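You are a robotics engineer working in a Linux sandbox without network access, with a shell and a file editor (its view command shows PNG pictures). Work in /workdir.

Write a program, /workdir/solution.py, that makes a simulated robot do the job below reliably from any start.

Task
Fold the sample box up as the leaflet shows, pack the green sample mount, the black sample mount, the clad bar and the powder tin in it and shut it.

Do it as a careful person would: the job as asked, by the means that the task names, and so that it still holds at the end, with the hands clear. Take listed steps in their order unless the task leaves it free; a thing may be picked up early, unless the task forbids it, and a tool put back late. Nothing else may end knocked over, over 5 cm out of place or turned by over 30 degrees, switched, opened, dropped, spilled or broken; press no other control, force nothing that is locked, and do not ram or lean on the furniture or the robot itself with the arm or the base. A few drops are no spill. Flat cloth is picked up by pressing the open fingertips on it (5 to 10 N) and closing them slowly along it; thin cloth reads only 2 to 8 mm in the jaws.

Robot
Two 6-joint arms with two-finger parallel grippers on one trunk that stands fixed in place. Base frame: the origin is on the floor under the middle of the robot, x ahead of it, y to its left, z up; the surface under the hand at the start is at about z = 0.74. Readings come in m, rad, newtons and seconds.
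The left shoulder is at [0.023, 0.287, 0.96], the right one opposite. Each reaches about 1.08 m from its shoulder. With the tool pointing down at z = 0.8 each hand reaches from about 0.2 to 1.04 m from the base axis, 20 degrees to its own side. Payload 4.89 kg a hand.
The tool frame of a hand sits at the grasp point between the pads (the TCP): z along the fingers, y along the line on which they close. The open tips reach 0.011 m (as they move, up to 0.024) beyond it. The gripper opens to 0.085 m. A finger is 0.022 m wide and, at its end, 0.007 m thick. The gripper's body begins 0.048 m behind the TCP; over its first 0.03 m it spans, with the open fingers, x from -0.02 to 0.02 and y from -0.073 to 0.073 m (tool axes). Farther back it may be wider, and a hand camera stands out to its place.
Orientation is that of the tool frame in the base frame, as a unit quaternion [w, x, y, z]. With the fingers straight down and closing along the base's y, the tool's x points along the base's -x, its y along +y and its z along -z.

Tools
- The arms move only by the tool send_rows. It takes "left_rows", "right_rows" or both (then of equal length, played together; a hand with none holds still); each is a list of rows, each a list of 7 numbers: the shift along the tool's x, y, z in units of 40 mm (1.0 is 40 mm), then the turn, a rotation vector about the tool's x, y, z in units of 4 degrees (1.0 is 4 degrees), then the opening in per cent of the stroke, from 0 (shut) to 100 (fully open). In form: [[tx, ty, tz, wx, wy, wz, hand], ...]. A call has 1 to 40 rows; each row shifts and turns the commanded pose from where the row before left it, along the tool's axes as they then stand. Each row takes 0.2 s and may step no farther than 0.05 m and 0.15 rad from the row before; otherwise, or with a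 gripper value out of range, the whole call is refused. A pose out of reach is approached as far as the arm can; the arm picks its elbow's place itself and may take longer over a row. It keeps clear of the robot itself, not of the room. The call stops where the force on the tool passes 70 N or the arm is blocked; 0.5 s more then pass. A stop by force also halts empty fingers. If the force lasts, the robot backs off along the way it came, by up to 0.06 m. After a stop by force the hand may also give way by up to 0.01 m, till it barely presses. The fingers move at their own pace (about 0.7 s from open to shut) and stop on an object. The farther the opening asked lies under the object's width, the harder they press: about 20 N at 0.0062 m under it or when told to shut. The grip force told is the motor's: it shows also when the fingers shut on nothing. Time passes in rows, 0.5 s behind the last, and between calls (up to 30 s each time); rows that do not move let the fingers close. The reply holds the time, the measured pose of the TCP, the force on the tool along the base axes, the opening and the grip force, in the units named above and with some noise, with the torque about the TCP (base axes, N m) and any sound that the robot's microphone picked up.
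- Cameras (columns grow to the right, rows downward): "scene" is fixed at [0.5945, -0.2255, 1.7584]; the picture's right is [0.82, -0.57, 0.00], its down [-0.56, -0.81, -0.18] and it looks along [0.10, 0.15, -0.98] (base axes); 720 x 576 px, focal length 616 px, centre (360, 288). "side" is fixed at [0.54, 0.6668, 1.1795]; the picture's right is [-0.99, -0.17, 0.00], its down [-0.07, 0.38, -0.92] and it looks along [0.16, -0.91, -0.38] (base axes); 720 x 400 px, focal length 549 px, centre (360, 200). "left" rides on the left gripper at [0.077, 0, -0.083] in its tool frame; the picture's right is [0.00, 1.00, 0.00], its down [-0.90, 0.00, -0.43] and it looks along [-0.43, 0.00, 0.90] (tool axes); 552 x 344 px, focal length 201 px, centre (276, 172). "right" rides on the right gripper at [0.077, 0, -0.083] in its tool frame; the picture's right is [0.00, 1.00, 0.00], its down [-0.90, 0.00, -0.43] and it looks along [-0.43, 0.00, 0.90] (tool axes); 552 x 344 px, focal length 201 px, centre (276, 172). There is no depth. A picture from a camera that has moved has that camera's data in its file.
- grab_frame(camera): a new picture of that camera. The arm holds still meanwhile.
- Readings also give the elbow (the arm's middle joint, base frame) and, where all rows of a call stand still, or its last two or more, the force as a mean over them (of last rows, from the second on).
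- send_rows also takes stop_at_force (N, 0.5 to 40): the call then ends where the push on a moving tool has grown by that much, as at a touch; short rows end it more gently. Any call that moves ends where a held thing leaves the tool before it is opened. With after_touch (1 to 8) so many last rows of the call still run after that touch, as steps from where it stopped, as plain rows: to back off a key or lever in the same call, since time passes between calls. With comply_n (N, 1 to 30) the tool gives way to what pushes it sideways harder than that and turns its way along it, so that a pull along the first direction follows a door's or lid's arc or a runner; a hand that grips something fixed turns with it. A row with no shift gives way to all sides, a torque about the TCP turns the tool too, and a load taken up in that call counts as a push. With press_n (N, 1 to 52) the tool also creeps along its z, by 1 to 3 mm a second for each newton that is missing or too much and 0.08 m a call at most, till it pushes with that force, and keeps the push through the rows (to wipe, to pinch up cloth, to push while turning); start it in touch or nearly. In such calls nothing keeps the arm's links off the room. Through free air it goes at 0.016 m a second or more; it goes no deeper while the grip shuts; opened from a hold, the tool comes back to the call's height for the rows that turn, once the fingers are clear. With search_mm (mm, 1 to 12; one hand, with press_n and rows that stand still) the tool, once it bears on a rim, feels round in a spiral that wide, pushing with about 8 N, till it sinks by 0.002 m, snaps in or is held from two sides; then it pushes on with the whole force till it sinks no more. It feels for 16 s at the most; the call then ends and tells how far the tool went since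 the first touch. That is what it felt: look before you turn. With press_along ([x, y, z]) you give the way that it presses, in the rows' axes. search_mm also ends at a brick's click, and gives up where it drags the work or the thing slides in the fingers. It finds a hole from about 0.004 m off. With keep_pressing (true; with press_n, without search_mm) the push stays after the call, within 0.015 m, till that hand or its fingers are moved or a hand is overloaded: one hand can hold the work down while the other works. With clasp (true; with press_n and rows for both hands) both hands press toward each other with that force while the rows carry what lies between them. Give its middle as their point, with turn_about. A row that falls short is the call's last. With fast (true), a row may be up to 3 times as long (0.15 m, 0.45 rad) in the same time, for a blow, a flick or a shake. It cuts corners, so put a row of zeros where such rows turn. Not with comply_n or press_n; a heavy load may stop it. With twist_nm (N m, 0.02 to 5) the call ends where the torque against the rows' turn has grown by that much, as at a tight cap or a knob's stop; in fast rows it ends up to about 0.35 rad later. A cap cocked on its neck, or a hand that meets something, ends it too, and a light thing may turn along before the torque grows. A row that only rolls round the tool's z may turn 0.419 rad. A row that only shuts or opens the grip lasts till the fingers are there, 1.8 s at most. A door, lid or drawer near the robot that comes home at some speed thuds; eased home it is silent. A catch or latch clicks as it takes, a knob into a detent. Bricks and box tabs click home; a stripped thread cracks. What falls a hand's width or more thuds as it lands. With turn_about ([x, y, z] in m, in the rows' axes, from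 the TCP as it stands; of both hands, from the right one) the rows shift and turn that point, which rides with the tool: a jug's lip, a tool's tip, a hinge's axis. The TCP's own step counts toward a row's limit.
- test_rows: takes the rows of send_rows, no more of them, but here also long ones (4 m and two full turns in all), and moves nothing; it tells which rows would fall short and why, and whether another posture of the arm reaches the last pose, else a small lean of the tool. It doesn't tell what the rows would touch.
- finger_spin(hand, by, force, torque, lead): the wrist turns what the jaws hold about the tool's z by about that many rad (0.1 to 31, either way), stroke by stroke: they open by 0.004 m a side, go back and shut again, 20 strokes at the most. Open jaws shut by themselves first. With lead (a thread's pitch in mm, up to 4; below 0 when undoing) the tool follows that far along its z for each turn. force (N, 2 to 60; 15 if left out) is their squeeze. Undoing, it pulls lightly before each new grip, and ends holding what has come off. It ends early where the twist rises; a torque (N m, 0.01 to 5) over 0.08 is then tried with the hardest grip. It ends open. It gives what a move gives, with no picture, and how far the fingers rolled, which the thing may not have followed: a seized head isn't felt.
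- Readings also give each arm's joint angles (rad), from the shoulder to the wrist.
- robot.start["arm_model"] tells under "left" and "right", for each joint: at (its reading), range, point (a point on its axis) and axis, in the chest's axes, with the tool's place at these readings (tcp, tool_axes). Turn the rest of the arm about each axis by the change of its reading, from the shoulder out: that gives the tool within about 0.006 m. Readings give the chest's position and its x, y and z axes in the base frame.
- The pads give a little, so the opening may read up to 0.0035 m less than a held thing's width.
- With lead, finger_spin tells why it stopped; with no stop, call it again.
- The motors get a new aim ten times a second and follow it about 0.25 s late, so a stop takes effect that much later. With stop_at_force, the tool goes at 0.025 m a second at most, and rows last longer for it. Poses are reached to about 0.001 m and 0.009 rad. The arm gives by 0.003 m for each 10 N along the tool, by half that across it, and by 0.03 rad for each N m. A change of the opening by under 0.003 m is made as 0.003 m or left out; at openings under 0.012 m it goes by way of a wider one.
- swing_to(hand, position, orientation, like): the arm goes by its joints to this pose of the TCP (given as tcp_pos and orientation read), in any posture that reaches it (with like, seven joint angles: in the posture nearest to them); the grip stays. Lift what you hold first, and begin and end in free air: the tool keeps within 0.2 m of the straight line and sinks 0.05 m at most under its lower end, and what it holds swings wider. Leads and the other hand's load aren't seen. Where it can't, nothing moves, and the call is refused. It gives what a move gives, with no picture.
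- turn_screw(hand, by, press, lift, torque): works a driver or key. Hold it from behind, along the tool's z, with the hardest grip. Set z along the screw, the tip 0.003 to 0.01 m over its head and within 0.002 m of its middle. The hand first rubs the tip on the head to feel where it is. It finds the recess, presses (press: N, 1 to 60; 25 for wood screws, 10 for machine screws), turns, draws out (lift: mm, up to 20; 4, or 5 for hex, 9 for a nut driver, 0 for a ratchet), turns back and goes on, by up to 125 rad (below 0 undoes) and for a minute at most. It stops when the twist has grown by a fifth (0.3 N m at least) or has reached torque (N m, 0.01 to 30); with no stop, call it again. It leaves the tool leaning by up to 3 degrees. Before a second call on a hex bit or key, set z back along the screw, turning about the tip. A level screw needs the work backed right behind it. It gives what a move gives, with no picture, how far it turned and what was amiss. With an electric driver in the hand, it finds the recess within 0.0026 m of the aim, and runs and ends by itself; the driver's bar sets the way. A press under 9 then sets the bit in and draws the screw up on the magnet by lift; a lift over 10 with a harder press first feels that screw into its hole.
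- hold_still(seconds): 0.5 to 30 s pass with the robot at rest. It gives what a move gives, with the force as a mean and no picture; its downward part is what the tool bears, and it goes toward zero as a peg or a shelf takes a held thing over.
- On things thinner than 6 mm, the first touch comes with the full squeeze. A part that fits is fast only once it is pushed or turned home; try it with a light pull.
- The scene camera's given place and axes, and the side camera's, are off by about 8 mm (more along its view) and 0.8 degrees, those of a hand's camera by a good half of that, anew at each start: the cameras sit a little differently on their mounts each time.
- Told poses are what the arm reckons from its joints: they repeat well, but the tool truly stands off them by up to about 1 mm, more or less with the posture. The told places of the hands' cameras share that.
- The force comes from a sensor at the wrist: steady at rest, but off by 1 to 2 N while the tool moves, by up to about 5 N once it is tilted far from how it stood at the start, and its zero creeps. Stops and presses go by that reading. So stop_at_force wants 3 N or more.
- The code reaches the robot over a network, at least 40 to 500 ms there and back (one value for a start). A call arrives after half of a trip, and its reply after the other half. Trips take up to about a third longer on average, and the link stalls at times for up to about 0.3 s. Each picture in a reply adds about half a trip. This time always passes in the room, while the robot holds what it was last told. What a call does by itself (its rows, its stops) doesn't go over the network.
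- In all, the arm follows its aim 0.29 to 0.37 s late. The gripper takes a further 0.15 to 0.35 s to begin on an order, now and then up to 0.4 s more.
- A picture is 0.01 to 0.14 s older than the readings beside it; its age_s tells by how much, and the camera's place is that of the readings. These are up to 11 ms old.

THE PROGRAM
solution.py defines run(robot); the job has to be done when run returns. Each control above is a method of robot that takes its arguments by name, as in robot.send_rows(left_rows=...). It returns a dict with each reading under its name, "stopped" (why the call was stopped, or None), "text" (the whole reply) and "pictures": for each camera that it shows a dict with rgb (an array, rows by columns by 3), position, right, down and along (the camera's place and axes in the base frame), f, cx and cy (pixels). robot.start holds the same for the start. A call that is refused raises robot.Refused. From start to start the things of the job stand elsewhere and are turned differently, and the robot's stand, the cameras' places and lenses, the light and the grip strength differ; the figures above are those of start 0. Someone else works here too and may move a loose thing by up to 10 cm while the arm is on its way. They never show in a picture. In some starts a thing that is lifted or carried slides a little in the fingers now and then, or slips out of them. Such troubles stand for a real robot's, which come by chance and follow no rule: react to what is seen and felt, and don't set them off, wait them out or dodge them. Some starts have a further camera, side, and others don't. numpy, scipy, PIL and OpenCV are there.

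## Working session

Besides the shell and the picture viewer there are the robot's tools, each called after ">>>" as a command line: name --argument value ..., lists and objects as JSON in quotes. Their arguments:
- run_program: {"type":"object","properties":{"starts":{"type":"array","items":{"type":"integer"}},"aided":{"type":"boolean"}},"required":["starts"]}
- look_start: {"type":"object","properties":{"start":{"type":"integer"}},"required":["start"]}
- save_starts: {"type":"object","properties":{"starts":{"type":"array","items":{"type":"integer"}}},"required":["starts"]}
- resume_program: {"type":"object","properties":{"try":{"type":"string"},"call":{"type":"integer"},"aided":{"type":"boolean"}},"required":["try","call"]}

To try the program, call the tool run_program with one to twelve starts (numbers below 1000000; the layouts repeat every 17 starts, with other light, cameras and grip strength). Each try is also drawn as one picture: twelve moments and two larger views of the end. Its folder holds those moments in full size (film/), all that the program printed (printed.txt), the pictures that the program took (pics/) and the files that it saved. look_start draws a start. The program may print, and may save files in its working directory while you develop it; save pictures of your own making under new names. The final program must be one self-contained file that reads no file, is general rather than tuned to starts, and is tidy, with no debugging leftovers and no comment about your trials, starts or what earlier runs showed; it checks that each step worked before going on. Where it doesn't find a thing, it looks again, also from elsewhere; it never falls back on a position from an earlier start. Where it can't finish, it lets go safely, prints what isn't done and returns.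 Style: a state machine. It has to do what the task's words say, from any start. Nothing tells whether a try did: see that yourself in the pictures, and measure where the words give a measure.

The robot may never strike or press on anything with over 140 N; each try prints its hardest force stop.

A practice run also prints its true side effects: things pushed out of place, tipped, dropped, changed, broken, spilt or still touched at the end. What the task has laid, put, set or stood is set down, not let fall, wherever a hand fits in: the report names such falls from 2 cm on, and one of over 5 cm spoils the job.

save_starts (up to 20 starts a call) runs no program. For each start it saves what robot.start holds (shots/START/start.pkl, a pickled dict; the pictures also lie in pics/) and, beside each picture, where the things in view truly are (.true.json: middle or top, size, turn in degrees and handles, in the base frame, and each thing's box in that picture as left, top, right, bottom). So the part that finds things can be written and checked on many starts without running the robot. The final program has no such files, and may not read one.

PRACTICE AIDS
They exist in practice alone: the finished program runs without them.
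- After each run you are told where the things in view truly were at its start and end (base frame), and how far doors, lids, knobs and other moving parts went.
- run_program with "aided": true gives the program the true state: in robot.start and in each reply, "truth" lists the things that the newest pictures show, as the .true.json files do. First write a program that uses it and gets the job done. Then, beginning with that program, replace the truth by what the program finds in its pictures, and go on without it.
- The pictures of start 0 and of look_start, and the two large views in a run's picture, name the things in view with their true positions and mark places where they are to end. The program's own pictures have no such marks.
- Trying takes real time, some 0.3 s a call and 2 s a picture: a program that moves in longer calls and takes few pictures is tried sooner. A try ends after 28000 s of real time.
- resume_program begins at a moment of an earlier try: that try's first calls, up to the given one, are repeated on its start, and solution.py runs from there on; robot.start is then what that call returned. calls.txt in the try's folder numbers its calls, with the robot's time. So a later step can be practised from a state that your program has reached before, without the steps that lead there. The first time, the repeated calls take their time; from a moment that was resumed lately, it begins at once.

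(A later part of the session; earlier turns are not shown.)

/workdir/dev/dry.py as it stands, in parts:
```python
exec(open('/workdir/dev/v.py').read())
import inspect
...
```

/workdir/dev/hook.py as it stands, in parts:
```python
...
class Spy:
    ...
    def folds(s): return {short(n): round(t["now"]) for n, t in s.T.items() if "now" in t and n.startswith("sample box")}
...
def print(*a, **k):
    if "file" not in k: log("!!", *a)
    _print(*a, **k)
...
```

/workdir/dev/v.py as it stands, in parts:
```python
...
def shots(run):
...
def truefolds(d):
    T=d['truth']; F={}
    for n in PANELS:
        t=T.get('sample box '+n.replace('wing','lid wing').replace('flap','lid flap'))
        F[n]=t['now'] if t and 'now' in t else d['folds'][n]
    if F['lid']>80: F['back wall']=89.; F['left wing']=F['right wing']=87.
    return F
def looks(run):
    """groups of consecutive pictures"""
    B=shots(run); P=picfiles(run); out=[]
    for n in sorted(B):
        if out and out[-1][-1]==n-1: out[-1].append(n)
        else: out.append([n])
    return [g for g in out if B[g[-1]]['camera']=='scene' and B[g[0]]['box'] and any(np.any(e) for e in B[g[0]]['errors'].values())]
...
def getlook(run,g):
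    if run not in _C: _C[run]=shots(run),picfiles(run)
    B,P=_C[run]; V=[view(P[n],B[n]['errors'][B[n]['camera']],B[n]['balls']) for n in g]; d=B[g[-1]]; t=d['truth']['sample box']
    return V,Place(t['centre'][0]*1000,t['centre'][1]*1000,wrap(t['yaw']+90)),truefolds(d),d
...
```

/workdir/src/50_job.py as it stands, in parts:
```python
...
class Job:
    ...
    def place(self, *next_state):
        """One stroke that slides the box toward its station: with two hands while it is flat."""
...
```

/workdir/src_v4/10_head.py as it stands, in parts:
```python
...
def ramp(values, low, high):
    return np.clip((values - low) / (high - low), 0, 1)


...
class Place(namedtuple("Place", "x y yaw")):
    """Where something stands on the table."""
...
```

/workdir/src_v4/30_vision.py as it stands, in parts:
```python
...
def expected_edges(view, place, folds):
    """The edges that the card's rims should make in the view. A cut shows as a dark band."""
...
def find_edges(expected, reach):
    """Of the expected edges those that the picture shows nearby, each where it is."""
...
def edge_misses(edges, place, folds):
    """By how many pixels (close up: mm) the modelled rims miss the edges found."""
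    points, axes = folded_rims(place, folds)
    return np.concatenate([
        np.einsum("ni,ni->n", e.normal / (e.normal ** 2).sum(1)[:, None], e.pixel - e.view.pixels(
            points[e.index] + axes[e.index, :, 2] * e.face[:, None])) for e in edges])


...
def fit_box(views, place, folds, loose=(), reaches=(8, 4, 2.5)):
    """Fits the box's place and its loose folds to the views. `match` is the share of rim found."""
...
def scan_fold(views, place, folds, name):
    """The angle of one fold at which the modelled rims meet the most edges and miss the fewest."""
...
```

>>> run_program --starts '[0,3,4,9,10,15]' --aided true

```text
start 0: the program ran to its end; ended at 1038 s after 447 calls; force stops 0; side effects: none; picture: runs/051_start0/film.png
truly, at the start (base frame, m): sample box middle [0.695, -0.121, 0.741], turned -82.0 degrees; green sample mount middle [0.625, 0.067, 0.75], turned -18.0 degrees; sample box inside top [0.696, -0.121, 0.743], turned -82.0 degrees; black sample mount middle [0.674, 0.137, 0.75], turned 79.0 degrees; clad bar middle [0.644, -0.393, 0.749], turned -89.0 degrees; powder tin middle [0.897, -0.357, 0.752], turned -131.0 degrees; sample box right front ear middle [0.613, -0.244, 0.741], turned to 0.0 degrees (shut 90.0, open 0.0); sample box right side middle [0.709, -0.231, 0.741], turned to 0.0 degrees (shut 90.0, open 0.0); outer cone middle [0.73, 0.315, 0.876], turned -90.0 degrees; union nut middle [0.73, 0.315, 0.839], turned -90.0 degrees; sample box inner wall middle [0.554, -0.14, 0.741], turned to 0.0 degrees (shut 90.0, open 0.0); sample box wall top middle [0.577, -0.137, 0.741], turned to 0.0 degrees (shut 90.0, open 0.0); sample box front wall middle [0.599, -0.134, 0.741], turned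 to -0.0 degrees (shut 90.0, open 0.0); sample box right back ear middle [0.804, -0.219, 0.741], turned to 0.0 degrees (shut 90.0, open 0.0); sample box left front ear middle [0.584, -0.024, 0.741], turned to 0.0 degrees (shut 90.0, open 0.0); sample box left side middle [0.68, -0.011, 0.741], turned to 0.0 degrees (shut 90.0, open 0.0)
truly, at the end (base frame, m): sample box middle [0.594, -0.144, 0.741], turned -87.0 degrees; green sample mount middle [0.568, -0.111, 0.753], turned -15.0 degrees; sample box inside top [0.596, -0.144, 0.743], turned -87.0 degrees; black sample mount middle [0.622, -0.109, 0.753], turned 81.0 degrees; clad bar middle [0.627, -0.176, 0.752], turned -87.0 degrees; powder tin middle [0.574, -0.176, 0.755], turned -129.0 degrees; sample box right front ear middle [0.524, -0.215, 0.761], turned to 89.5 degrees (shut 90.0, open 0.0); sample box wall top middle [0.521, -0.148, 0.781], turned to 88.6 degrees (shut 90.0, open 0.0); sample box front wall middle [0.518, -0.148, 0.761], turned to 89.2 degrees (shut 90.0, open 0.0); sample box inner wall middle [0.525, -0.148, 0.761], turned to 90.3 degrees (shut 90.0, open 0.0); sample box lid flap middle [0.531, -0.147, 0.758], turned to 98.9 degrees (shut 90.0, open 0.0); sample box right side middle [0.599, -0.236, 0.761], turned to 89.3 degrees (shut 90.0, open 0.0); sample box right lid wing middle [0.601, -0.232, 0.762], turned to 87.1 degrees (shut 90.0, open 0.0); sample box left front ear middle [0.518, -0.08, 0.761], turned to 89.5 degrees (shut 90.0, open 0.0); sample box lid middle [0.599, -0.144, 0.777], turned to 92.2 degrees (shut 90.0, open 0.0); outer cone middle [0.73, 0.315, 0.876], turned -90.0 degrees
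truly, parts that move: sample box right front ear turns from 90 (shut) to 0 (open) degrees: 0 at the start, -43 to 153.3 on the way, 89.5 at the end; sample box right side turns from 90 (shut) to 0 (open) degrees: 0 at the start, -0.1 to 150 on the way, 89.3 at the end; sample box inner wall turns from 90 (shut) to 0 (open) degrees: 0 at the start, -0.2 to 108.9 on the way, 90.3 at the end; sample box wall top turns from 90 (shut) to 0 (open) degrees: 0 at the start, -0.5 to 98.4 on the way, 88.6 at the end; sample box front wall turns from 90 (shut) to 0 (open) degrees: -0 at the start, -0 to 90.7 on the way, 89.2 at the end; sample box right back ear turns from 90 (shut) to 0 (open) degrees: 0 at the start, -43 to 154.5 on the way, 90 at the end; sample box left front ear turns from 90 (shut) to 0 (open) degrees: 0 at the start, -42.3 to 155.1 on the way, 89.5 at the end; sample box left side turns from 90 (shut) to 0 (open) degrees: 0 at the start, 0 to 149.8 on the way, 89.3 at the end
The box is folded, packed and shut.

start 3: the program ran to its end; ended at 1104 s after 506 calls; force stops 0; side effects: none; picture: runs/051_start3/film.png
truly, at the start (base frame, m): sample box middle [0.736, -0.228, 0.741], turned -83.0 degrees; green sample mount middle [0.597, 0.034, 0.75], turned 178.0 degrees; sample box inside top [0.738, -0.228, 0.743], turned -83.0 degrees; black sample mount middle [0.647, -0.044, 0.75], turned -179.0 degrees; clad bar middle [0.672, -0.482, 0.749], turned -129.0 degrees; powder tin middle [0.882, -0.448, 0.752], turned 118.0 degrees; sample box right front ear middle [0.652, -0.35, 0.741], turned to 0.0 degrees (shut 90.0, open 0.0); outer cone middle [0.78, 0.215, 0.876], turned -90.0 degrees; sample box inner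 wall middle [0.596, -0.245, 0.741], turned to 0.0 degrees (shut 90.0, open 0.0); sample box wall top middle [0.618, -0.242, 0.741], turned to 0.0 degrees (shut 90.0, open 0.0); union nut middle [0.78, 0.215, 0.839], turned -90.0 degrees; sample box left front ear middle [0.626, -0.129, 0.741], turned to 0.0 degrees (shut 90.0, open 0.0); sample box front wall middle [0.641, -0.239, 0.741], turned to -0.0 degrees (shut 90.0, open 0.0); sample box left side middle [0.723, -0.118, 0.741], turned to 0.0 degrees (shut 90.0, open 0.0); sample box right side middle [0.749, -0.338, 0.741], turned to 0.0 degrees (shut 90.0, open 0.0)
truly, at the end (base frame, m): sample box middle [0.636, -0.184, 0.741], turned -87.0 degrees; green sample mount middle [0.608, -0.152, 0.753], turned -179.0 degrees; sample box inside top [0.638, -0.183, 0.743], turned -87.0 degrees; black sample mount middle [0.662, -0.15, 0.753], turned -175.0 degrees; clad bar middle [0.669, -0.218, 0.752], turned -86.0 degrees; powder tin middle [0.615, -0.218, 0.755], turned 121.0 degrees; sample box right front ear middle [0.567, -0.255, 0.761], turned to 89.5 degrees (shut 90.0, open 0.0); sample box wall top middle [0.563, -0.188, 0.78], turned to 89.8 degrees (shut 90.0, open 0.0); sample box front wall middle [0.559, -0.188, 0.761], turned to 89.2 degrees (shut 90.0, open 0.0); sample box inner wall middle [0.566, -0.188, 0.761], turned to 89.1 degrees (shut 90.0, open 0.0); sample box lid flap middle [0.573, -0.187, 0.758], turned to 100.6 degrees (shut 90.0, open 0.0); sample box right side middle [0.641, -0.275, 0.761], turned to 89.3 degrees (shut 90.0, open 0.0); sample box right lid wing middle [0.644, -0.271, 0.762], turned to 87.1 degrees (shut 90.0, open 0.0); sample box left front ear middle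 [0.559, -0.12, 0.761], turned to 89.5 degrees (shut 90.0, open 0.0); sample box lid middle [0.641, -0.183, 0.777], turned to 92.2 degrees (shut 90.0, open 0.0)
truly, parts that move: sample box right front ear turns from 90 (shut) to 0 (open) degrees: 0 at the start, -40.2 to 152 on the way, 89.5 at the end; sample box inner wall turns from 90 (shut) to 0 (open) degrees: 0 at the start, -0.3 to 108.9 on the way, 89.1 at the end; sample box wall top turns from 90 (shut) to 0 (open) degrees: 0 at the start, -0.7 to 98.2 on the way, 89.8 at the end; sample box left front ear turns from 90 (shut) to 0 (open) degrees: 0 at the start, -39.1 to 156.3 on the way, 89.5 at the end; sample box front wall turns from 90 (shut) to 0 (open) degrees: -0 at the start, -0 to 90.7 on the way, 89.2 at the end; sample box left side turns from 90 (shut) to 0 (open) degrees: 0 at the start, -0.1 to 149.1 on the way, 89.4 at the end; sample box right side turns from 90 (shut) to 0 (open) degrees: 0 at the start, -0.1 to 149.3 on the way, 89.3 at the end; sample box back wall turns from 90 (shut) to 0 (open) degrees: -0 at the start, -0.3 to 47.5 on the way, 34.6 at the end
The box is folded, packed and shut.

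start 4: the program ran to its end; ended at 1162 s after 534 calls; force stops 0; side effects: none; picture: runs/051_start4/film.png
truly, at the start (base frame, m): sample box middle [0.664, -0.212, 0.742], turned 88.0 degrees; green sample mount middle [0.588, 0.11, 0.75], turned 97.0 degrees; sample box inside top [0.663, -0.212, 0.743], turned 88.0 degrees; black sample mount middle [0.634, -0.017, 0.75], turned -150.0 degrees; clad bar middle [0.612, -0.418, 0.749], turned -68.0 degrees; powder tin middle [0.741, -0.423, 0.752], turned -152.0 degrees; outer cone middle [0.63, 0.265, 0.876], turned -90.0 degrees; scrap tray middle [0.71, 0.11, 0.752], turned -90.0 degrees; union nut middle [0.63, 0.265, 0.839], turned -90.0 degrees; sample box right side middle [0.667, -0.101, 0.742], turned to -0.0 degrees (shut 90.0, open 0.0); sample box right back ear middle [0.572, -0.098, 0.742], turned to 0.0 degrees (shut 90.0, open 0.0); sample box right front ear middle [0.765, -0.104, 0.742], turned to -0.0 degrees (shut 90.0, open 0.0); sample box left lid wing middle [0.472, -0.308, 0.741], turned to 0.0 degrees (shut 90.0, open 0.0); sample box left back ear middle [0.566, -0.32, 0.742], turned to 0.0 degrees (shut 90.0, open 0.0); sample box right lid wing middle [0.477, -0.105, 0.741], turned to 0.0 degrees (shut 90.0, open 0.0); sample box left side middle [0.661, -0.323, 0.742], turned to -0.0 degrees (shut 90.0, open 0.0)
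truly, at the end (base frame, m): sample box middle [0.513, -0.145, 0.741], turned -89.0 degrees; green sample mount middle [0.486, -0.112, 0.753], turned 98.0 degrees; sample box inside top [0.515, -0.145, 0.743], turned -89.0 degrees; black sample mount middle [0.542, -0.111, 0.753], turned -148.0 degrees; clad bar middle [0.545, -0.177, 0.752], turned -89.0 degrees; powder tin middle [0.49, -0.179, 0.755], turned -151.0 degrees; sample box right front ear middle [0.441, -0.214, 0.761], turned to 89.5 degrees (shut 90.0, open 0.0); sample box wall top middle [0.44, -0.147, 0.78], turned to 89.2 degrees (shut 90.0, open 0.0); sample box right side middle [0.515, -0.237, 0.761], turned to 89.3 degrees (shut 90.0, open 0.0); sample box right lid wing middle [0.517, -0.233, 0.762], turned to 87.1 degrees (shut 90.0, open 0.0); sample box front wall middle [0.436, -0.147, 0.761], turned to 89.2 degrees (shut 90.0, open 0.0); sample box inner wall middle [0.443, -0.147, 0.761], turned to 89.7 degrees (shut 90.0, open 0.0); sample box lid flap middle [0.449, -0.146, 0.758], turned to 96.0 degrees (shut 90.0, open 0.0); outer cone middle [0.63, 0.265, 0.876], turned -90.0 degrees; union nut middle [0.63, 0.265, 0.839], turned -90.0 degrees; burnt lens middle [0.6, 0.405, 0.748], turned -90.0 degrees
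truly, parts that move: sample box right side turns from 90 (shut) to 0 (open) degrees: -0 at the start, -0.2 to 149.7 on the way, 89.3 at the end; sample box right back ear turns from 90 (shut) to 0 (open) degrees: 0 at the start, -41.9 to 156.1 on the way, 90.9 at the end; sample box right front ear turns from 90 (shut) to 0 (open) degrees: -0 at the start, -41.9 to 155.3 on the way, 89.5 at the end; sample box left lid wing turns from 90 (shut) to 0 (open) degrees: 0 at the start, 0 to 123.4 on the way, 87.1 at the end; sample box left back ear turns from 90 (shut) to 0 (open) degrees: 0 at the start, -39.5 to 156 on the way, 90.8 at the end; sample box right lid wing turns from 90 (shut) to 0 (open) degrees: 0 at the start, 0 to 123.3 on the way, 87.1 at the end; sample box left side turns from 90 (shut) to 0 (open) degrees: -0 at the start, -0.1 to 149.1 on the way, 89.3 at the end; sample box lid flap turns from 90 (shut) to 0 (open) degrees: -0 at the start, -0 to 162.8 on the way, 96 at the end
The box is folded, packed and shut.

start 9: the program ran to its end; ended at 939 s after 459 calls; force stops 0; side effects: none; picture: runs/051_start9/film.png
truly, at the start (base frame, m): sample box middle [0.664, -0.183, 0.741], turned -120.0 degrees; green sample mount middle [0.681, 0.133, 0.75], turned 155.0 degrees; sample box inside top [0.665, -0.184, 0.743], turned -120.0 degrees; black sample mount middle [0.72, 0.017, 0.75], turned 121.0 degrees; clad bar middle [0.635, -0.487, 0.749], turned 34.0 degrees; powder tin middle [0.598, -0.376, 0.752], turned 55.0 degrees; outer cone middle [0.73, 0.315, 0.876], turned -90.0 degrees; union nut middle [0.73, 0.315, 0.839], turned -90.0 degrees; scrap tray middle [0.81, 0.16, 0.752], turned -90.0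 degrees; sample box left front ear middle [0.634, -0.039, 0.741], turned to 0.0 degrees (shut 90.0, open 0.0); sample box left side middle [0.719, -0.087, 0.741], turned to 0.0 degrees (shut 90.0, open 0.0); sample box right back ear middle [0.692, -0.327, 0.741], turned to 0.0 degrees (shut 90.0, open 0.0); sample box right side middle [0.609, -0.28, 0.741], turned to 0.0 degrees (shut 90.0, open 0.0); sample box inner wall middle [0.54, -0.113, 0.741], turned to 0.0 degrees (shut 90.0, open 0.0); sample box right lid wing middle [0.778, -0.365, 0.741], turned to 0.0 degrees (shut 90.0, open 0.0); sample box wall top middle [0.56, -0.124, 0.741], turned to 0.0 degrees (shut 90.0, open 0.0)
truly, at the end (base frame, m): sample box middle [0.598, -0.144, 0.741], turned -87.0 degrees; green sample mount middle [0.571, -0.112, 0.753], turned 158.0 degrees; sample box inside top [0.6, -0.143, 0.743], turned -87.0 degrees; black sample mount middle [0.625, -0.109, 0.753], turned 124.0 degrees; clad bar middle [0.673, -0.554, 0.749], turned 34.0 degrees; powder tin middle [0.598, -0.376, 0.752], turned 55.0 degrees; sample box right front ear middle [0.528, -0.215, 0.761], turned to 89.5 degrees (shut 90.0, open 0.0); sample box wall top middle [0.524, -0.147, 0.78], turned to 91.1 degrees (shut 90.0, open 0.0); sample box front wall middle [0.521, -0.147, 0.761], turned to 89.2 degrees (shut 90.0, open 0.0); sample box inner wall middle [0.528, -0.147, 0.761], turned to 87.8 degrees (shut 90.0, open 0.0); sample box right side middle [0.602, -0.235, 0.761], turned to 89.5 degrees (shut 90.0, open 0.0); sample box left front ear middle [0.521, -0.08, 0.761], turned to 89.5 degrees (shut 90.0, open 0.0); outer cone middle [0.73, 0.315, 0.876], turned -90.0 degrees; union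 nut middle [0.73, 0.315, 0.839], turned -90.0 degrees
truly, parts that move: sample box left front ear turns from 90 (shut) to 0 (open) degrees: 0 at the start, -37.4 to 153.3 on the way, 89.5 at the end; sample box left side turns from 90 (shut) to 0 (open) degrees: 0 at the start, -0.1 to 148.6 on the way, 89.2 at the end; sample box right back ear turns from 90 (shut) to 0 (open) degrees: 0 at the start, -42.1 to 154.8 on the way, 90.3 at the end; sample box right side turns from 90 (shut) to 0 (open) degrees: 0 at the start, -0.1 to 149.8 on the way, 89.5 at the end; sample box inner wall turns from 90 (shut) to 0 (open) degrees: 0 at the start, -0.2 to 109.1 on the way, 87.8 at the end; sample box right lid wing turns from 90 (shut) to 0 (open) degrees: 0 at the start, 0 to 123.5 on the way, 66 at the end; sample box wall top turns from 90 (shut) to 0 (open) degrees: 0 at the start, -0.5 to 98.3 on the way, 91.1 at the end; sample box right front ear turns from 90 (shut) to 0 (open) degrees: 0 at the start, -42.2 to 153.4 on the way, 89.5 at the end
pack clad bar: the clad bar is not between the fingers
pack clad bar: no way to take hold of the clad bar
pack clad bar: no way to take hold of the clad bar
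pack clad bar: no way to take hold of the clad bar
pack clad bar: no way to take hold of the clad bar
pack clad bar: no way to take hold of the clad bar
pack clad bar: no way to take hold of the clad bar
Gave up at 'pack clad bar'. Not done: packing the clad bar, packing the powder tin, shutting the box.

start 10: the program ran to its end; ended at 1131 s after 471 calls; force stops 0; side effects: none; picture: runs/051_start10/film.png
truly, at the start (base frame, m): sample box middle [0.613, -0.225, 0.742], turned -64.0 degrees; green sample mount middle [0.466, -0.064, 0.75], turned 173.0 degrees; sample box inside top [0.615, -0.225, 0.743], turned -64.0 degrees; black sample mount middle [0.576, -0.031, 0.75], turned -170.0 degrees; clad bar middle [0.467, -0.442, 0.749], turned 25.0 degrees; powder tin middle [0.61, -0.454, 0.752], turned 139.0 degrees; sample box left side middle [0.564, -0.126, 0.742], turned to -0.0 degrees (shut 90.0, open 0.0); sample box left front ear middle [0.477, -0.169, 0.742], turned to -0.0 degrees (shut 90.0, open 0.0); sample box left back ear middle [0.65, -0.084, 0.742], turned to 0.0 degrees (shut 90.0, open 0.0); outer cone middle [0.63, 0.215, 0.876], turned -90.0 degrees; union nut middle [0.63, 0.215, 0.839], turned -90.0 degrees; sample box front wall middle [0.527, -0.268, 0.742], turned to -0.0 degrees (shut 90.0, open 0.0); sample box wall top middle [0.506, -0.278, 0.742], turned to 0.0 degrees (shut 90.0, open 0.0); sample box inner wall middle [0.486, -0.288, 0.742], turned to 0.0 degrees (shut 90.0, open 0.0); scrap tray middle [0.71, 0.06, 0.752], turned -90.0 degrees; sample box left lid wing middle [0.739, -0.051, 0.741], turned to 0.0 degrees (shut 90.0, open 0.0)
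truly, at the end (base frame, m): sample box middle [0.519, -0.182, 0.741], turned -83.0 degrees; green sample mount middle [0.489, -0.152, 0.753], turned 179.0 degrees; sample box inside top [0.52, -0.181, 0.743], turned -83.0 degrees; black sample mount middle [0.543, -0.146, 0.753], turned -162.0 degrees; clad bar middle [0.554, -0.213, 0.752], turned 97.0 degrees; powder tin middle [0.499, -0.217, 0.755], turned 168.0 degrees; sample box right front ear middle [0.454, -0.257, 0.761], turned to 89.5 degrees (shut 90.0, open 0.0); sample box wall top middle [0.446, -0.19, 0.78], turned to 89.3 degrees (shut 90.0, open 0.0); sample box front wall middle [0.442, -0.191, 0.761], turned to 89.2 degrees (shut 90.0, open 0.0); sample box inner wall middle [0.449, -0.19, 0.761], turned to 89.7 degrees (shut 90.0, open 0.0); sample box lid flap middle [0.455, -0.189, 0.759], turned to 96.2 degrees (shut 90.0, open 0.0); sample box right side middle [0.53, -0.273, 0.761], turned to 89.4 degrees (shut 90.0, open 0.0); sample box right lid wing middle [0.532, -0.268, 0.763], turned to 87.1 degrees (shut 90.0, open 0.0); sample box lid middle [0.523, -0.181, 0.777], turned to 91.7 degrees (shut 90.0, open 0.0); sample box left front ear middle [0.438, -0.123, 0.761], turned to 89.5 degrees (shut 90.0, open 0.0); burnt lens middle [0.6, 0.355, 0.748], turned -90.0 degrees
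truly, parts that move: sample box left side turns from 90 (shut) to 0 (open) degrees: -0 at the start, -0.1 to 149.1 on the way, 89.4 at the end; sample box left front ear turns from 90 (shut) to 0 (open) degrees: -0 at the start, -39.4 to 154.5 on the way, 89.5 at the end; sample box left back ear turns from 90 (shut) to 0 (open) degrees: 0 at the start, -39.4 to 155.7 on the way, 90.6 at the end; sample box front wall turns from 90 (shut) to 0 (open) degrees: -0 at the start, -0 to 90.7 on the way, 89.2 at the end; sample box wall top turns from 90 (shut) to 0 (open) degrees: 0 at the start, -0.3 to 98.3 on the way, 89.3 at the end; sample box inner wall turns from 90 (shut) to 0 (open) degrees: 0 at the start, -0.2 to 109.5 on the way, 89.7 at the end; sample box left lid wing turns from 90 (shut) to 0 (open) degrees: 0 at the start, 0 to 124 on the way, 87.1 at the end; sample box right front ear turns from 90 (shut) to 0 (open) degrees: -0 at the start, -42 to 153.4 on the way, 89.5 at the end
pack powder tin: the powder tin slipped out of the fingers
The box is folded, packed and shut.

start 15: the program ran to its end; ended at 1100 s after 522 calls; force stops 0; side effects: none; picture: runs/051_start15/film.png
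truly, at the start (base frame, m): sample box middle [0.731, -0.256, 0.741], turned -82.0 degrees; green sample mount middle [0.647, -0.032, 0.75], turned 92.0 degrees; sample box inside top [0.733, -0.256, 0.743], turned -82.0 degrees; black sample mount middle [0.864, -0.048, 0.75], turned -61.0 degrees; clad bar middle [0.974, -0.405, 0.749], turned -41.0 degrees; powder tin middle [0.588, -0.436, 0.752], turned 143.0 degrees; sample box left front ear middle [0.62, -0.159, 0.741], turned to 0.0 degrees (shut 90.0, open 0.0); sample box inner wall middle [0.591, -0.275, 0.741], turned to 0.0 degrees (shut 90.0, open 0.0); outer cone middle [0.78, 0.265, 0.876], turned -90.0 degrees; sample box left side middle [0.716, -0.146, 0.741], turned to 0.0 degrees (shut 90.0, open 0.0); sample box right front ear middle [0.649, -0.379, 0.741], turned to 0.0 degrees (shut 90.0, open 0.0); sample box wall top middle [0.613, -0.272, 0.741], turned to 0.0 degrees (shut 90.0, open 0.0); union nut middle [0.78, 0.265, 0.839], turned -90.0 degrees; sample box front wall middle [0.636, -0.269, 0.741], turned to -0.0 degrees (shut 90.0, open 0.0); sample box left back ear middle [0.811, -0.134, 0.741], turned to 0.0 degrees (shut 90.0, open 0.0); scrap tray middle [0.86, 0.11, 0.752], turned -90.0 degrees
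truly, at the end (base frame, m): sample box middle [0.642, -0.151, 0.741], turned -85.0 degrees; green sample mount middle [0.613, -0.12, 0.753], turned 97.0 degrees; sample box inside top [0.643, -0.151, 0.743], turned -85.0 degrees; black sample mount middle [0.667, -0.114, 0.753], turned -55.0 degrees; clad bar middle [0.819, -0.396, 0.749], turned -43.0 degrees; powder tin middle [0.588, -0.436, 0.752], turned 143.0 degrees; sample box right front ear middle [0.575, -0.226, 0.761], turned to 89.5 degrees (shut 90.0, open 0.0); sample box wall top middle [0.568, -0.158, 0.781], turned to 87.4 degrees (shut 90.0, open 0.0); sample box front wall middle [0.565, -0.158, 0.761], turned to 89.2 degrees (shut 90.0, open 0.0); sample box inner wall middle [0.572, -0.158, 0.762], turned to 91.6 degrees (shut 90.0, open 0.0); sample box right side middle [0.65, -0.243, 0.761], turned to 88.7 degrees (shut 90.0, open 0.0); sample box left front ear middle [0.562, -0.091, 0.761], turned to 89.5 degrees (shut 90.0, open 0.0)
truly, parts that move: sample box left front ear turns from 90 (shut) to 0 (open) degrees: 0 at the start, -41 to 152.7 on the way, 89.5 at the end; sample box inner wall turns from 90 (shut) to 0 (open) degrees: 0 at the start, -0.1 to 110.1 on the way, 91.6 at the end; sample box left side turns from 90 (shut) to 0 (open) degrees: 0 at the start, -0.2 to 149.5 on the way, 88.7 at the end; sample box right front ear turns from 90 (shut) to 0 (open) degrees: 0 at the start, -42.3 to 155.2 on the way, 89.5 at the end; sample box wall top turns from 90 (shut) to 0 (open) degrees: 0 at the start, -0.4 to 98.3 on the way, 87.4 at the end; sample box front wall turns from 90 (shut) to 0 (open) degrees: -0 at the start, -0 to 90.7 on the way, 89.2 at the end; sample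 box left back ear turns from 90 (shut) to 0 (open) degrees: 0 at the start, -40.9 to 152.7 on the way, 89.1 at the end; sample box back wall turns from 90 (shut) to 0 (open) degrees: -0 at the start, -0.3 to 44.5 on the way, 37.5 at the end
pack clad bar: the clad bar slipped out of the fingers
recover: the box is not as expected
recover: the box is not as expected
recover: the box is not as expected
recover: the box is not as expected
Gave up at 'recover'. Not done: packing the clad bar, packing the powder tin, shutting the box.
```

```bash
cd /workdir && grep -n -A14 "next ('pack', 'clad bar')" runs/051_start9/log.txt | cut -c1-190 | head -50; echo ......; tail -75 runs/051_start15/log.txt | cut -c1-200 | grep -v "^#.*F\[" | head -60
```

```text
317:== after #365 next ('pack', 'clad bar') box [ 596.6 -144.7    2.9] cpu 78 true rfe:90 rs:90 iw:88 wt:91 fw:89 bw:34 rbe:90 ls:89 lfe:90 lbe:89 lw:66 rw:66 l:22 lf:66
318-#366 787s  |l [-241.4 556.1 235.8] e[-2.4 -1.1 0. ] F[0 0 0] o0.0 |r [-297.1 -200.7 235.7] e[-0.2 0. -0.1] F[-1 1 0] o0.0 
319-#367 788s  |l [-238.8 557.3 235.6] e[0.3 -0. -0.2] F[0 0 0] o0.0 
320-   look#368 match 0.51 doubt 0.20 moved [ 0. -0.] -0.0 miss [-1.4 -0.7] -0.2 bw 32/34
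321-   look#368 match 0.51 doubt 0.20 moved [0. 0.] -0.0 miss [-1.4 -0.7] -0.2 bw 32/34
322-   items#368 scene green [ 570.9 -111.9    2.8] miss 0.1 powde [ 596.5 -376.     0. ] miss 1.5 clad  [ 634. -490.   34.] miss 3.2 black [ 624.9 -109.2    2.8] miss 0.3
323-#369 791s  |l [-239.4 557.1 235.7] e[0.1 -0.1 -0.1] F[0 0 -1] o0.0 |r [-297.1 -200.8 235.7] e[-0.2 0. -0.1] F[-1 1 -1] o0.0 
324-   look#370 match 0.51 doubt 0.20 moved [ 0. -0.] -0.0 miss [-1.4 -0.7] -0.2 bw 32/34
325-   look#370 match 0.51 doubt 0.20 moved [-0. -0.] -0.0 miss [-1.4 -0.7] -0.2 bw 32/34
326-   items#370 scene green [ 570.9 -111.9    2.8] miss 0.1 powde [ 596.5 -376.     0. ] miss 1.5 clad  [ 634. -490.   34.] miss 3.2 black [ 624.9 -109.2    2.8] miss 0.3
327-   carry clad bar ('right', 60, 90, 24) [ 680. -403.   34.]
328-#371 797s  |r [19.8 -343.3  88.2] e[0.5 1.6 0.5] F[-1 1 -1] o77.9 
329-#373 798s  |r [19.5 -343.1  47.5] e[-0.4 -0.2 -0.3] F[-1 1 -1] o78.3 
330-#374 801s s |r [19.7 -343.2  12.5] e[-0.2 -0.3 -0.2] F[-1 0 -1] o77.9 
331-#375 803s  |r [21.1 -345.7  5.9] e[-0.3 -0.3 -0.2] F[-1 0 -1] o50.2 
--
340:== after #384 next ('pack', 'clad bar') box [ 596.6 -144.8    2.8] cpu 85 true rfe:90 rs:90 iw:88 wt:91 fw:89 bw:34 rbe:90 ls:89 lfe:90 lbe:89 lw:66 rw:66 l:22 lf:66
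341-#385 824s  |l [-240.2 556.5 235.5] e[-0.1 -0.3 -0.3] F[0 0 0] o0.0 |r [-296.5 -200.6 235.1] e[0.2 0.6 -0.7] F[-1 1 -1] o0.0 
342-   look#386 match 0.51 doubt 0.20 moved [0.  0.1] 0.1 miss [-1.4 -0.7] -0.2 bw 32/34
343-   look#386 match 0.51 doubt 0.20 moved [-0.  -0.1] 0.0 miss [-1.4 -0.7] -0.2 bw 32/34
344-   items#386 scene green [ 570.9 -111.9    2.8] miss 0.1 powde [ 596.5 -376.     0. ] miss 1.5 black [ 624.9 -109.3    2.8] miss 0.3 clad  [ 672. -557.   32.] miss 3.2
345-#387 828s  |l [-239.4 556.8 235.5] e[-0. -0.3 -0.3] F[0 0 0] o0.0 |r [-296.6 -200.3 235.1] e[0.3 0.6 -0.7] F[-1 1 -1] o0.0 
346-   look#388 match 0.51 doubt 0.20 moved [-0.  0.] 0.0 miss [-1.4 -0.7] -0.2 bw 32/34
347-   look#388 match 0.51 doubt 0.20 moved [-0.  0.] 0.0 miss [-1.4 -0.7] -0.2 bw 32/34
348-   items#388 scene green [ 570.9 -111.9    2.8] miss 0.1 powde [ 596.5 -376.     0. ] miss 1.5 black [ 624.9 -109.3    2.8] miss 0.3 clad  [ 672. -557.   32.] miss 3.2
349-!! pack clad bar: no way to take hold of the clad bar
350-#389 832s  |l [-239.3 556.8 235.5] e[0. -0. -0.2] F[0 0 -1] o0.0 
351-#390 833s  |r [-296.6 -200.3 235.1] e[-0.1 0.1 -0.4] F[-1 1 -1] o0.0 
352-#391 835s  |l [-238.5 557.7 235.8] e[0.7 0.4 0. ] F[0 0 -1] o0.0 |r [-297.3 -201.  235.5] e[-0.3 -0.1 -0.3] F[-1 0 -1] o0.0 
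353-#393 839s  |l [38.5 199.5 200.7] e[-1.5 -0.4 -0.9] F[0 0 0] o0.0 |r [21. -199.1 202.4] e[0.8 0.7 0.8] F[-1 1 -1] o0.0 
354-   look#396 match 0.75 doubt 0.12 moved [-0.2 -0. ] -0.1 miss [-1.7 -0.7] -0.2 bw 37/34
--
356:== after #396 next ('pack', 'clad bar') box [ 596.3 -144.7    2.8] cpu 92 true rfe:90 rs:90 iw:88 wt:91 fw:89 bw:34 rbe:90 ls:89 lfe:90 lbe:89 lw:66 rw:66 l:22 lf:66
357-#397 845s  |l [-239.4 556.8 235. ] e[0.3 -0.2 -0.8] F[0 0 -1] o0.0 |r [-296.2 -201.6 235.4] e[0.1 -0.3 -0.4] F[0 1 0] o0.0 
358-   look#398 match 0.78 doubt 0.19 moved [0.3 0.1] 0.0 miss [-1.4 -0.6] -0.2 bw 37/34
359-   items#398 scene green [ 571.  -111.8    2.8] miss 0.2 powde [ 596.5 -376.     0. ] miss 1.5 black [ 624.9 -109.2    2.8] miss 0.2 clad  [ 672. -557.   32.] miss 3.2
360-#399 848s  |l [-239.3 556.9 235.1] e[0.4 -0.1 -0.7] F[1 0 0] o0.0 |r [-296.4 -201.5 235.5] e[0.2 -0.3 -0.3] F[-1 1 -1] o0.0 
361-   look#400 match 0.51 doubt 0.20 moved [-0.  -0.1] 0.0 miss [-1.4 -0.7] -0.2 bw 32/34
362-   look#400 match 0.51 doubt 0.20 moved [-0.  -0.1] 0.0 miss [-1.4 -0.7] -0.2 bw 32/34
363-   items#400 scene green [ 570.9 -111.9    2.8] miss 0.1 powde [ 596.5 -376.     0. ] miss 1.5 black [ 624.9 -109.3    2.8] miss 0.3 clad  [ 672. -557.   32.] miss 3.2
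364-!! pack clad bar: no way to take hold of the clad bar
365-#401 851s  |l [-238.9 557.2 235.1] e[0.1 -0.1 -0.2] F[0 0 -1] o0.0 
366-#402 852s  |r [-296.6 -201.2 235.5] e[-0.1 0.2 -0.4] F[-1 1 0] o0.0 
367-#403 854s  |l [-239.8 557.5 236.2] e[-0.3 0.4 0.4] F[0 0 0] o0.0 |r [-297.3 -200.6 235.6] e[-0.6 0.3 -0.2] F[-1 1 -1] o0.0 
368-#405 858s  |l [39.8 200.2 202.2] e[-0.  0.5 0.5] F[0 0 0] o0.0 |r [20.3 -201.  200.9] e[0.3 -1.2 -0.8] F[-1 0 -1] o0.0 
369-   look#408 match 0.75 doubt 0.12 moved [-0.2 -0.1] -0.1 miss [-1.6 -0.8] -0.3 bw 37/34
370-   items#408 scene green [ 570.8 -112.     2.7] miss 0.2 powde [ 596.5 -376.     0. ] miss 1.5 black [ 624.8 -109.4    2.7] miss 0.5 clad  [ 672. -557.   32.] miss 3.2
371:== after #408 next ('pack', 'clad bar') box [ 596.4 -144.8    2.7] cpu 97 true rfe:90 rs:90 iw:88 wt:91 fw:89 bw:34 rbe:90 ls:89 lfe:90 lbe:89 lw:66 rw:66 l:22 lf:66
372-#409 864s  |l [-240.4 557.1 235.9] e[0. 0.3 0.1] F[0 0 -1] o0.0 |r [-296.6 -201.  235.7] e[-0.3 0.4 -0.1] F[-1 0 0] o0.0 
373-   look#410 match 0.78 doubt 0.19 moved [0.2 0.2] 0.1 miss [-1.4 -0.6] -0.2 bw 37/34
......
   look#452 match 0.60 doubt 0.16 moved [0. 0.] -0.0 miss [-0.7 -1. ] 0.3 bw 44/38
   items#452 scene green [ 614.3 -120.4    5.3] miss 1.3 powde [ 588.5 -437.     0. ] miss 1.1 clad  [ 975.5 -406.   138. ] miss 1.8 black [749.   66.5   0. ] miss 1.1
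   carry black sample mount ('left', 40, 180, 0) [ 668.  -115.4    5.3]
== after #462 next ('pack', 'clad bar') box [ 641.3 -152.     5.3] cpu 80 true iw:92 wt:87 fw:89 rfe:90 bw:38 rs:89 rbe:89 l:18 ls:89 rw:66 lbe:89 lfe:90 lw:66 lf:67
   look#465 match 0.61 doubt 0.16 moved [ 0. -0.] 0.0 miss [-0.7 -1. ] 0.3 bw 44/38
   items#465 scene green [ 614.3 -120.4    5.3] miss 1.3 powde [ 588.5 -437.     0. ] miss 1.1 clad  [ 975.5 -406.   138. ] miss 1.8 black [ 668.  -115.4    5.3] miss 1.7
   look#467 match 0.61 doubt 0.16 moved [-0. -0.] 0.0 miss [-0.7 -1. ] 0.3 bw 44/38
   items#467 scene green [ 614.3 -120.4    5.3] miss 1.3 powde [ 588.5 -437.     0. ] miss 1.1 clad  [ 975.5 -406.   138. ] miss 1.8 black [ 668.  -115.4    5.3] miss 1.7
   carry clad bar ('right', 28, 0, 12) [ 859. -406.  138.]
== after #478 next ('pack', 'clad bar') box [ 641.3 -152.     5.3] cpu 82 true iw:92 wt:87 fw:89 rfe:90 bw:38 rs:89 rbe:89 l:18 ls:89 rw:66 lbe:89 lfe:90 lw:66 lf:67
   look#480 match 0.61 doubt 0.16 moved [ 0. -0.] -0.0 miss [-0.7 -1. ] 0.3 bw 44/38
   items#480 scene green [ 614.3 -120.4    5.3] miss 1.3 powde [ 588.5 -437.     0. ] miss 1.1 clad  [ 861.  -407.5  137. ] miss 2.5 black [ 668.  -115.4    5.3] miss 1.8
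   carry clad bar ('right', 28, 0, 0) [ 676.3 -182.9   95.3]
!! pack clad bar: the clad bar slipped out of the fingers
   look#495 match 0.44 doubt 0.22 moved [-4.1 -0.3] -0.2 miss [11.2  0.3] 0.3 bw 43/38
   look#495 match 0.44 doubt 0.22 moved [-4.1 -0.3] -0.2 miss [11.2  0.3] 0.3 bw 43/38
!! recover: the box is not as expected
   look#503 match 0.45 doubt 0.22 moved [-3.2 -0.3] -0.2 miss [12.1  0.3] 0.3 bw 52/38
   look#503 match 0.45 doubt 0.23 moved [-3.  -0.3] -0.2 miss [12.2  0.4] 0.2 bw 52/38
!! recover: the box is not as expected
   look#511 match 0.44 doubt 0.23 moved [-4.1 -0.3] -0.2 miss [11.2  0.3] 0.3 bw 43/38
   look#511 match 0.44 doubt 0.20 moved [-3.4 -0.2] -0.1 miss [11.9  0.4] 0.3 bw 52/38
!! recover: the box is not as expected
   look#519 match 0.47 doubt 0.18 moved [-3.8 -0.3] -0.0 miss [11.5  0.2] 0.4 bw 53/38
   look#519 match 0.46 doubt 0.19 moved [-3.8 -0.4] -0.2 miss [11.4  0.2] 0.3 bw 52/38
!! recover: the box is not as expected
!! Gave up at 'recover'. Not done: packing the clad bar, packing the powder tin, shutting the box.
```

View /workdir/runs/051_start15/film.png

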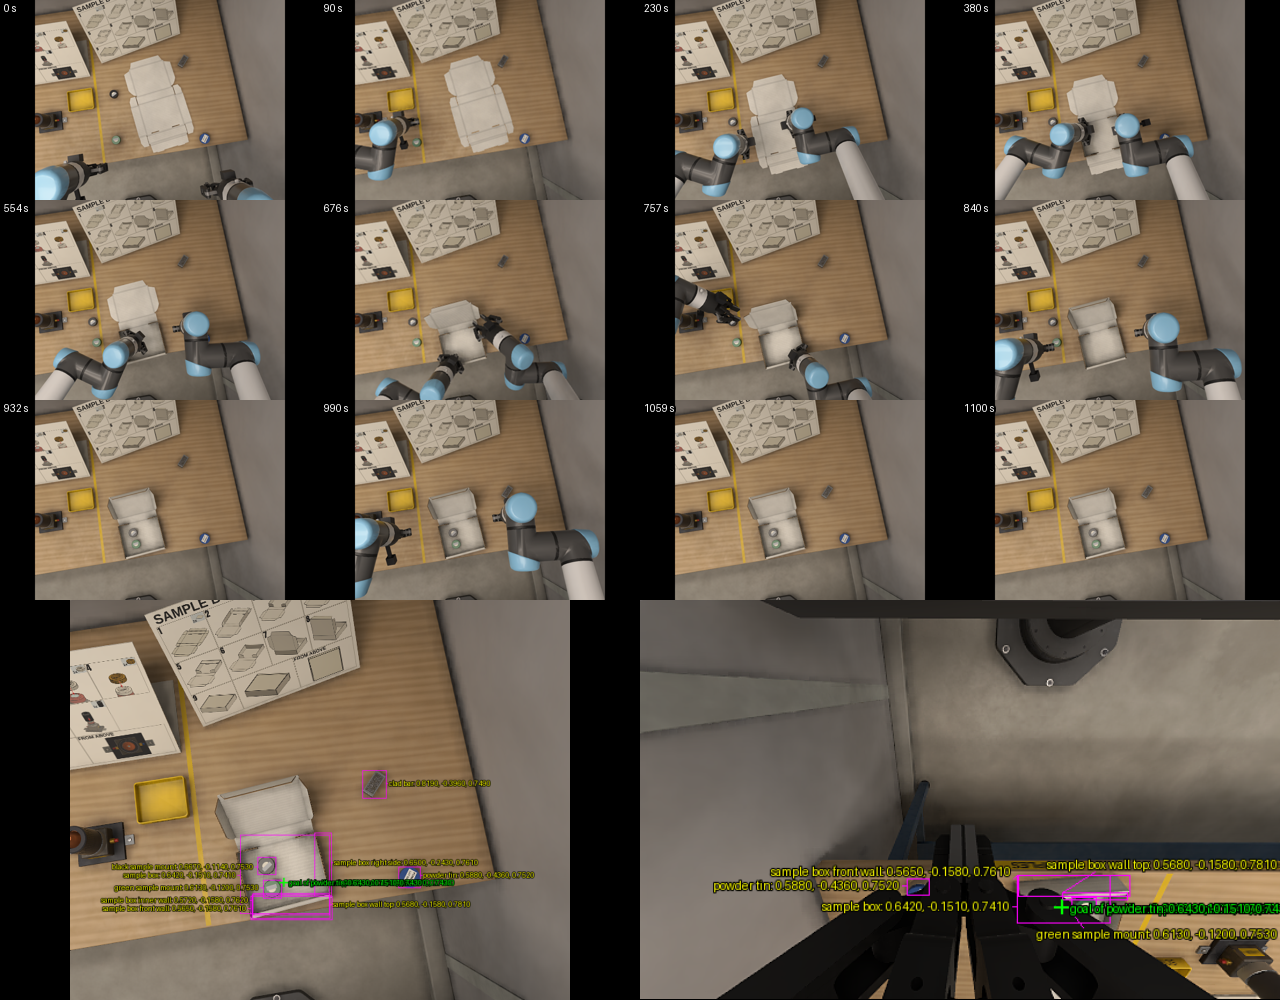

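```bash
cd /workdir && cat > dev/t18.py <<'E'
exec(open('/workdir/dev/v.py').read())
def score(views,place,trial):
    total=0.
    for view in views:
        expected = expected_edges(view, place, trial)
        misses = edge_misses([find_edges(expected, 3)], place, trial)
        total += (1 - ramp(np.abs(misses), 1, 3)).sum() - 0.4 * len(expected.index)
    return total
def old(V,P,F,names):
    F=dict(F)
    for n in names: F[n]=scan_fold(V,P,F,n)
    return fit_box(V,P,F,names)
def asis(V,P,F,names): return fit_box(V,P,F,names)
def new(V,P,F,names):
    F=dict(F)
    def best(trials): return max(trials,key=lambda t:score(V,P,t))
    F=best([{**F,'lid':F['lid']+d} for d in np.arange(-16,17,2.)])
    F=best([{**F,'lid':F['lid']-d,'back wall':F['back wall']+d} for d in np.arange(-15,16,3.)])
    return fit_box(V,P,F,names)
rng=np.random.default_rng(0)
for run in sys.argv[1:]:
    G=[g for g in looks(run)]; last=None; k=0
    for g in G:
        B=shots(run) if last is None else B; last=1; d=B[g[-1]]
        if not 25<d['folds']['back wall']<70: continue
        k+=1
        if k%4: continue
        V,T,F,d=getlook(run,g); F={**d['folds'],**{n:F[n] for n in ('lid','flap','left wing','right wing')},'back wall':F['back wall'] if 25<F['back wall']<55 else 47}
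        e=rng.normal(0,4,2); S={**F,'back wall':F['back wall']+e[0],'lid':F['lid']+e[1]}; P=Place(*d['box']); out=[]
        for m in (old,asis,new):
            f=m(V,P,S,['back wall','lid']); out.append('%.2f %3.0f %3.0f d%.1f'%(f.match,f.folds['back wall'],f.folds['lid'],np.linalg.norm(f.place.origin-T.origin)))
        print(run[-2:],g[-1],len(g),'true %.0f %.0f'%(F['back wall'],F['lid']),'%.2f'%asis(V,P,F,[]).match,'e%3.0f %3.0f'%tuple(e),' | '.join(out))
E
(python3 dev/t18.py 051_start15 051_start9 > /tmp/o1 &) ; python3 dev/t18.py 051_start3 051_start4 051_start10; sleep 3; cat /tmp/o1
```

```text
t3 315 3 true 47 23 0.77 e  1  -1 0.77  46  24 d0.8 | 0.77  46  24 d0.8 | 0.77  46  24 d0.8
t3 344 3 true 47 24 0.71 e  3   0 0.71  47  23 d1.6 | 0.71  47  23 d1.6 | 0.71  47  23 d1.6
t3 379 4 true 35 21 0.75 e -2   1 0.76  34  21 d2.0 | 0.76  34  21 d2.0 | 0.76  35  20 d2.1
t3 419 1 true 35 21 0.79 e  5   4 0.78  32  23 d2.5 | 0.55  37  22 d2.4 | 0.61  46   3 d2.5
t3 471 3 true 35 24 0.42 e -3  -5 0.79  48  24 d1.2 | 0.42  28  14 d1.6 | 0.78  47  25 d1.3
t4 378 3 true 47 24 0.86 e -2   0 0.84  47  23 d0.6 | 0.84  47  23 d0.6 | 0.84  47  23 d0.6
t4 408 3 true 47 24 0.87 e -9  -1 0.81  45  26 d1.8 | 0.81  44  26 d1.8 | 0.81  44  26 d1.8
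t4 443 1 true 35 20 0.91 e -5  -3 0.90  33  21 d1.1 | 0.91  32  22 d1.1 | 0.90  30  24 d1.1
t4 497 3 true 35 24 0.46 e -2  -1 0.84  48  23 d1.0 | 0.50  29  30 d0.9 | 0.84  48  23 d1.0
10 299 3 true 46 23 0.78 e  2   4 0.81  45  24 d1.5 | 0.81  45  24 d1.5 | 0.81  45  24 d1.5
10 329 3 true 47 24 0.79 e -1   5 0.79  45  25 d1.6 | 0.79  45  25 d1.6 | 0.78  46  24 d1.6
10 363 1 true 38 18 0.81 e -3   1 0.81  39  16 d1.5 | 0.81  40  15 d1.6 | 0.79  44  10 d1.7
10 402 3 true 38 18 0.79 e  4   0 0.79  37  18 d1.1 | 0.78  37  18 d1.1 | 0.79  37  18 d1.1
10 439 1 true 38 24 0.50 e -3  -4 0.84  49  21 d1.7 | 0.49  37  21 d1.5 | 0.83  42  29 d1.5
```

```bash
cd /workdir && sleep 20; cat /tmp/o1; grep "look#" runs/051_start15/log.txt | tail -32 | head -22 | cut -c1-140; grep -h "look#" runs/051_start*/log.txt | awk '{print $3}' | sort | uniq -c | awk '{printf "%s:%s ",$2,$1}'
```

```text
15 373 3 true 44 20 0.72 e  1  -1 0.78  46  18 d0.6 | 0.78  46  18 d0.6 | 0.78  46  18 d0.6
15 404 3 true 44 20 0.70 e  3   0 0.73  46  17 d1.1 | 0.73  46  17 d1.1 | 0.74  47  17 d1.1
15 438 4 true 38 18 0.70 e -2   1 0.82  41  13 d1.4 | 0.82  41  12 d1.4 | 0.82  42  12 d1.4
15 467 1 true 38 18 0.86 e  5   4 0.86  38  16 d1.2 | 0.61  40  21 d1.2 | 0.86  43  11 d1.3
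15 499 1 true 38 18 0.34 e -3  -5 0.56  50   7 d11.2 | 0.34  36  13 d11.2 | 0.55  41  19 d11.2
15 515 1 true 38 18 0.34 e -2   0 0.55  46  12 d11.2 | 0.42  36  18 d11.2 | 0.56  44  14 d11.2
t9 290 3 true 47 25 0.68 e -9  -1 0.75  47  23 d1.9 | 0.74  47  23 d2.0 | 0.75  47  23 d1.9
t9 320 3 true 46 25 0.63 e -5  -3 0.73  49  20 d1.4 | 0.72  47  23 d1.4 | 0.71  46  24 d1.3
t9 355 1 true 34 22 0.74 e -2  -1 0.77  37  18 d1.6 | 0.77  35  20 d1.6 | 0.76  40  15 d1.6
t9 384 3 true 34 22 0.56 e  2   4 0.65  38  17 d1.6 | 0.49  34  28 d1.7 | 0.65  39  16 d1.6
t9 396 3 true 34 22 0.61 e -1   5 0.75  37  18 d1.8 | 0.59  33  29 d1.9 | 0.75  38  17 d1.8
t9 408 3 true 34 22 0.62 e -3   1 0.76  38  17 d1.7 | 0.76  37  18 d1.7 | 0.75  39  16 d1.7
t9 420 3 true 34 22 0.62 e  4   0 0.74  39  16 d1.8 | 0.75  38  16 d1.8 | 0.74  39  15 d1.8
t9 432 3 true 34 22 0.67 e -3  -4 0.76  39  16 d2.0 | 0.59  35  15 d2.0 | 0.76  39  16 d2.0
t9 444 3 true 34 22 0.63 e -2   1 0.76  39  16 d1.9 | 0.76  38  17 d1.9 | 0.76  39  15 d1.9
t9 456 3 true 34 22 0.66 e -4  -1 0.75  39  15 d2.0 | 0.59  35  15 d2.0 | 0.75  39  15 d2.0
   look#282 match 0.80 doubt 0.15 moved [0.3 0.2] -0.2 miss [-0.3 -0.3] -0.7
   look#292 match 0.83 doubt 0.08 moved [-0.3  0.2] -0.1 miss [-0.6 -0.7] 0.3
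   look#297 match 0.78 doubt 0.09 moved [0.4 0.3] -0.1 miss [-0.2 -0.4] 0.2
   look#306 match 0.82 doubt 0.14 moved [ 0.8 -0.7] 0.1 miss [ 0.6 -1.1] 0.3
   look#320 match 0.81 doubt 0.13 moved [ 0.4 -0.2] 0.2 miss [ 1.  -0.3] -0.5 rw 39/39
   look#326 match 0.82 doubt 0.08 moved [-3.9  1.5] 0.1 miss [-0.9  0.2] -0.4
   look#334 match 0.68 doubt 0.11 moved [ 1.2 -1. ] 0.1 miss [ 0.3 -0.8] -0.3
   look#348 match 0.81 doubt 0.11 moved [-2.  1.] 0.0 miss [-0.7 -0.9] -0.2 bw 45/0 l 19/20 rw 40/39
   look#354 match 0.76 doubt 0.09 moved [-0.1  0.2] -0.1 miss [-0.8 -0.6] -0.3 bw 45/44
   look#362 match 0.78 doubt 0.12 moved [ 1.2 -0.6] -0.0 miss [ 0.4 -0.2] -0.4 bw 46/44
   look#373 match 0.78 doubt 0.10 moved [-2.   0.8] -0.2 miss [-0.5 -0.4] -0.5 bw 45/44 l 18/20 rw 67/66
   look#379 match 0.81 doubt 0.08 moved [-0.1 -0.3] 0.0 miss [-0.6 -0.7] -0.5 bw 45/44
   look#387 match 0.73 doubt 0.15 moved [1.4 0.2] 0.2 miss [-0.2 -0.5] -0.3 bw 45/44
   look#399 match 0.77 doubt 0.10 moved [-1.7  0.3] -0.1 miss [-0.9 -0.2] -0.4 bw 45/44 l 19/20 lw 66/66
   look#404 match 0.73 doubt 0.09 moved [-0.1 -0. ] -0.1 miss [-1.  -0.2] -0.5 bw 45/44
   look#412 match 0.67 doubt 0.17 moved [ 1.9 -0.9] 0.2 miss [ 0.9 -1.1] -0.3 bw 46/44
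   look#424 match 0.81 doubt 0.09 moved [-2.2  1.7] 0.0 miss [-0.3 -0.4] -0.3 bw 38/36 l 16/18 fl 65/None
   look#428 match 0.56 doubt 0.15 moved [0.3 0.2] -0.0 miss [ 0.1 -0.2] -0.3 bw 32/36
   look#438 match 0.82 doubt 0.10 moved [-0.1  0.1] -0.1 miss [-1.1 -0.9] 0.3 bw 38/38
   look#440 match 0.60 doubt 0.16 moved [ 0.3 -0.1] 0.1 miss [-0.7 -1. ] 0.3 bw 44/38
   look#452 match 0.60 doubt 0.16 moved [0. 0.] -0.0 miss [-0.7 -1. ] 0.3 bw 44/38
   look#465 match 0.61 doubt 0.16 moved [ 0. -0.] 0.0 miss [-0.7 -1. ] 0.3 bw 44/38
0.44:4 0.45:2 0.46:1 0.47:1 0.50:2 0.51:18 0.52:1 0.56:1 0.60:2 0.61:3 0.64:2 0.65:3 0.66:2 0.67:1 0.68:2 0.69:3 0.70:7 0.71:11 0.72:5 0.73:8 0.74:8 0.75:18 0.76:17 0.77:5 0.78:20 0.79:7 0.80:18 0.81:9 0.82:10 0.83:11 0.84:10 0.85:6 0.86:3 0.87:10 0.88:5 0.89:12 0.90:4 0.91:5 0.92:5 0.93:4 0.94:3 0.95:7 0.97:7 0.98:9 0.99:8 1.00:11 
```

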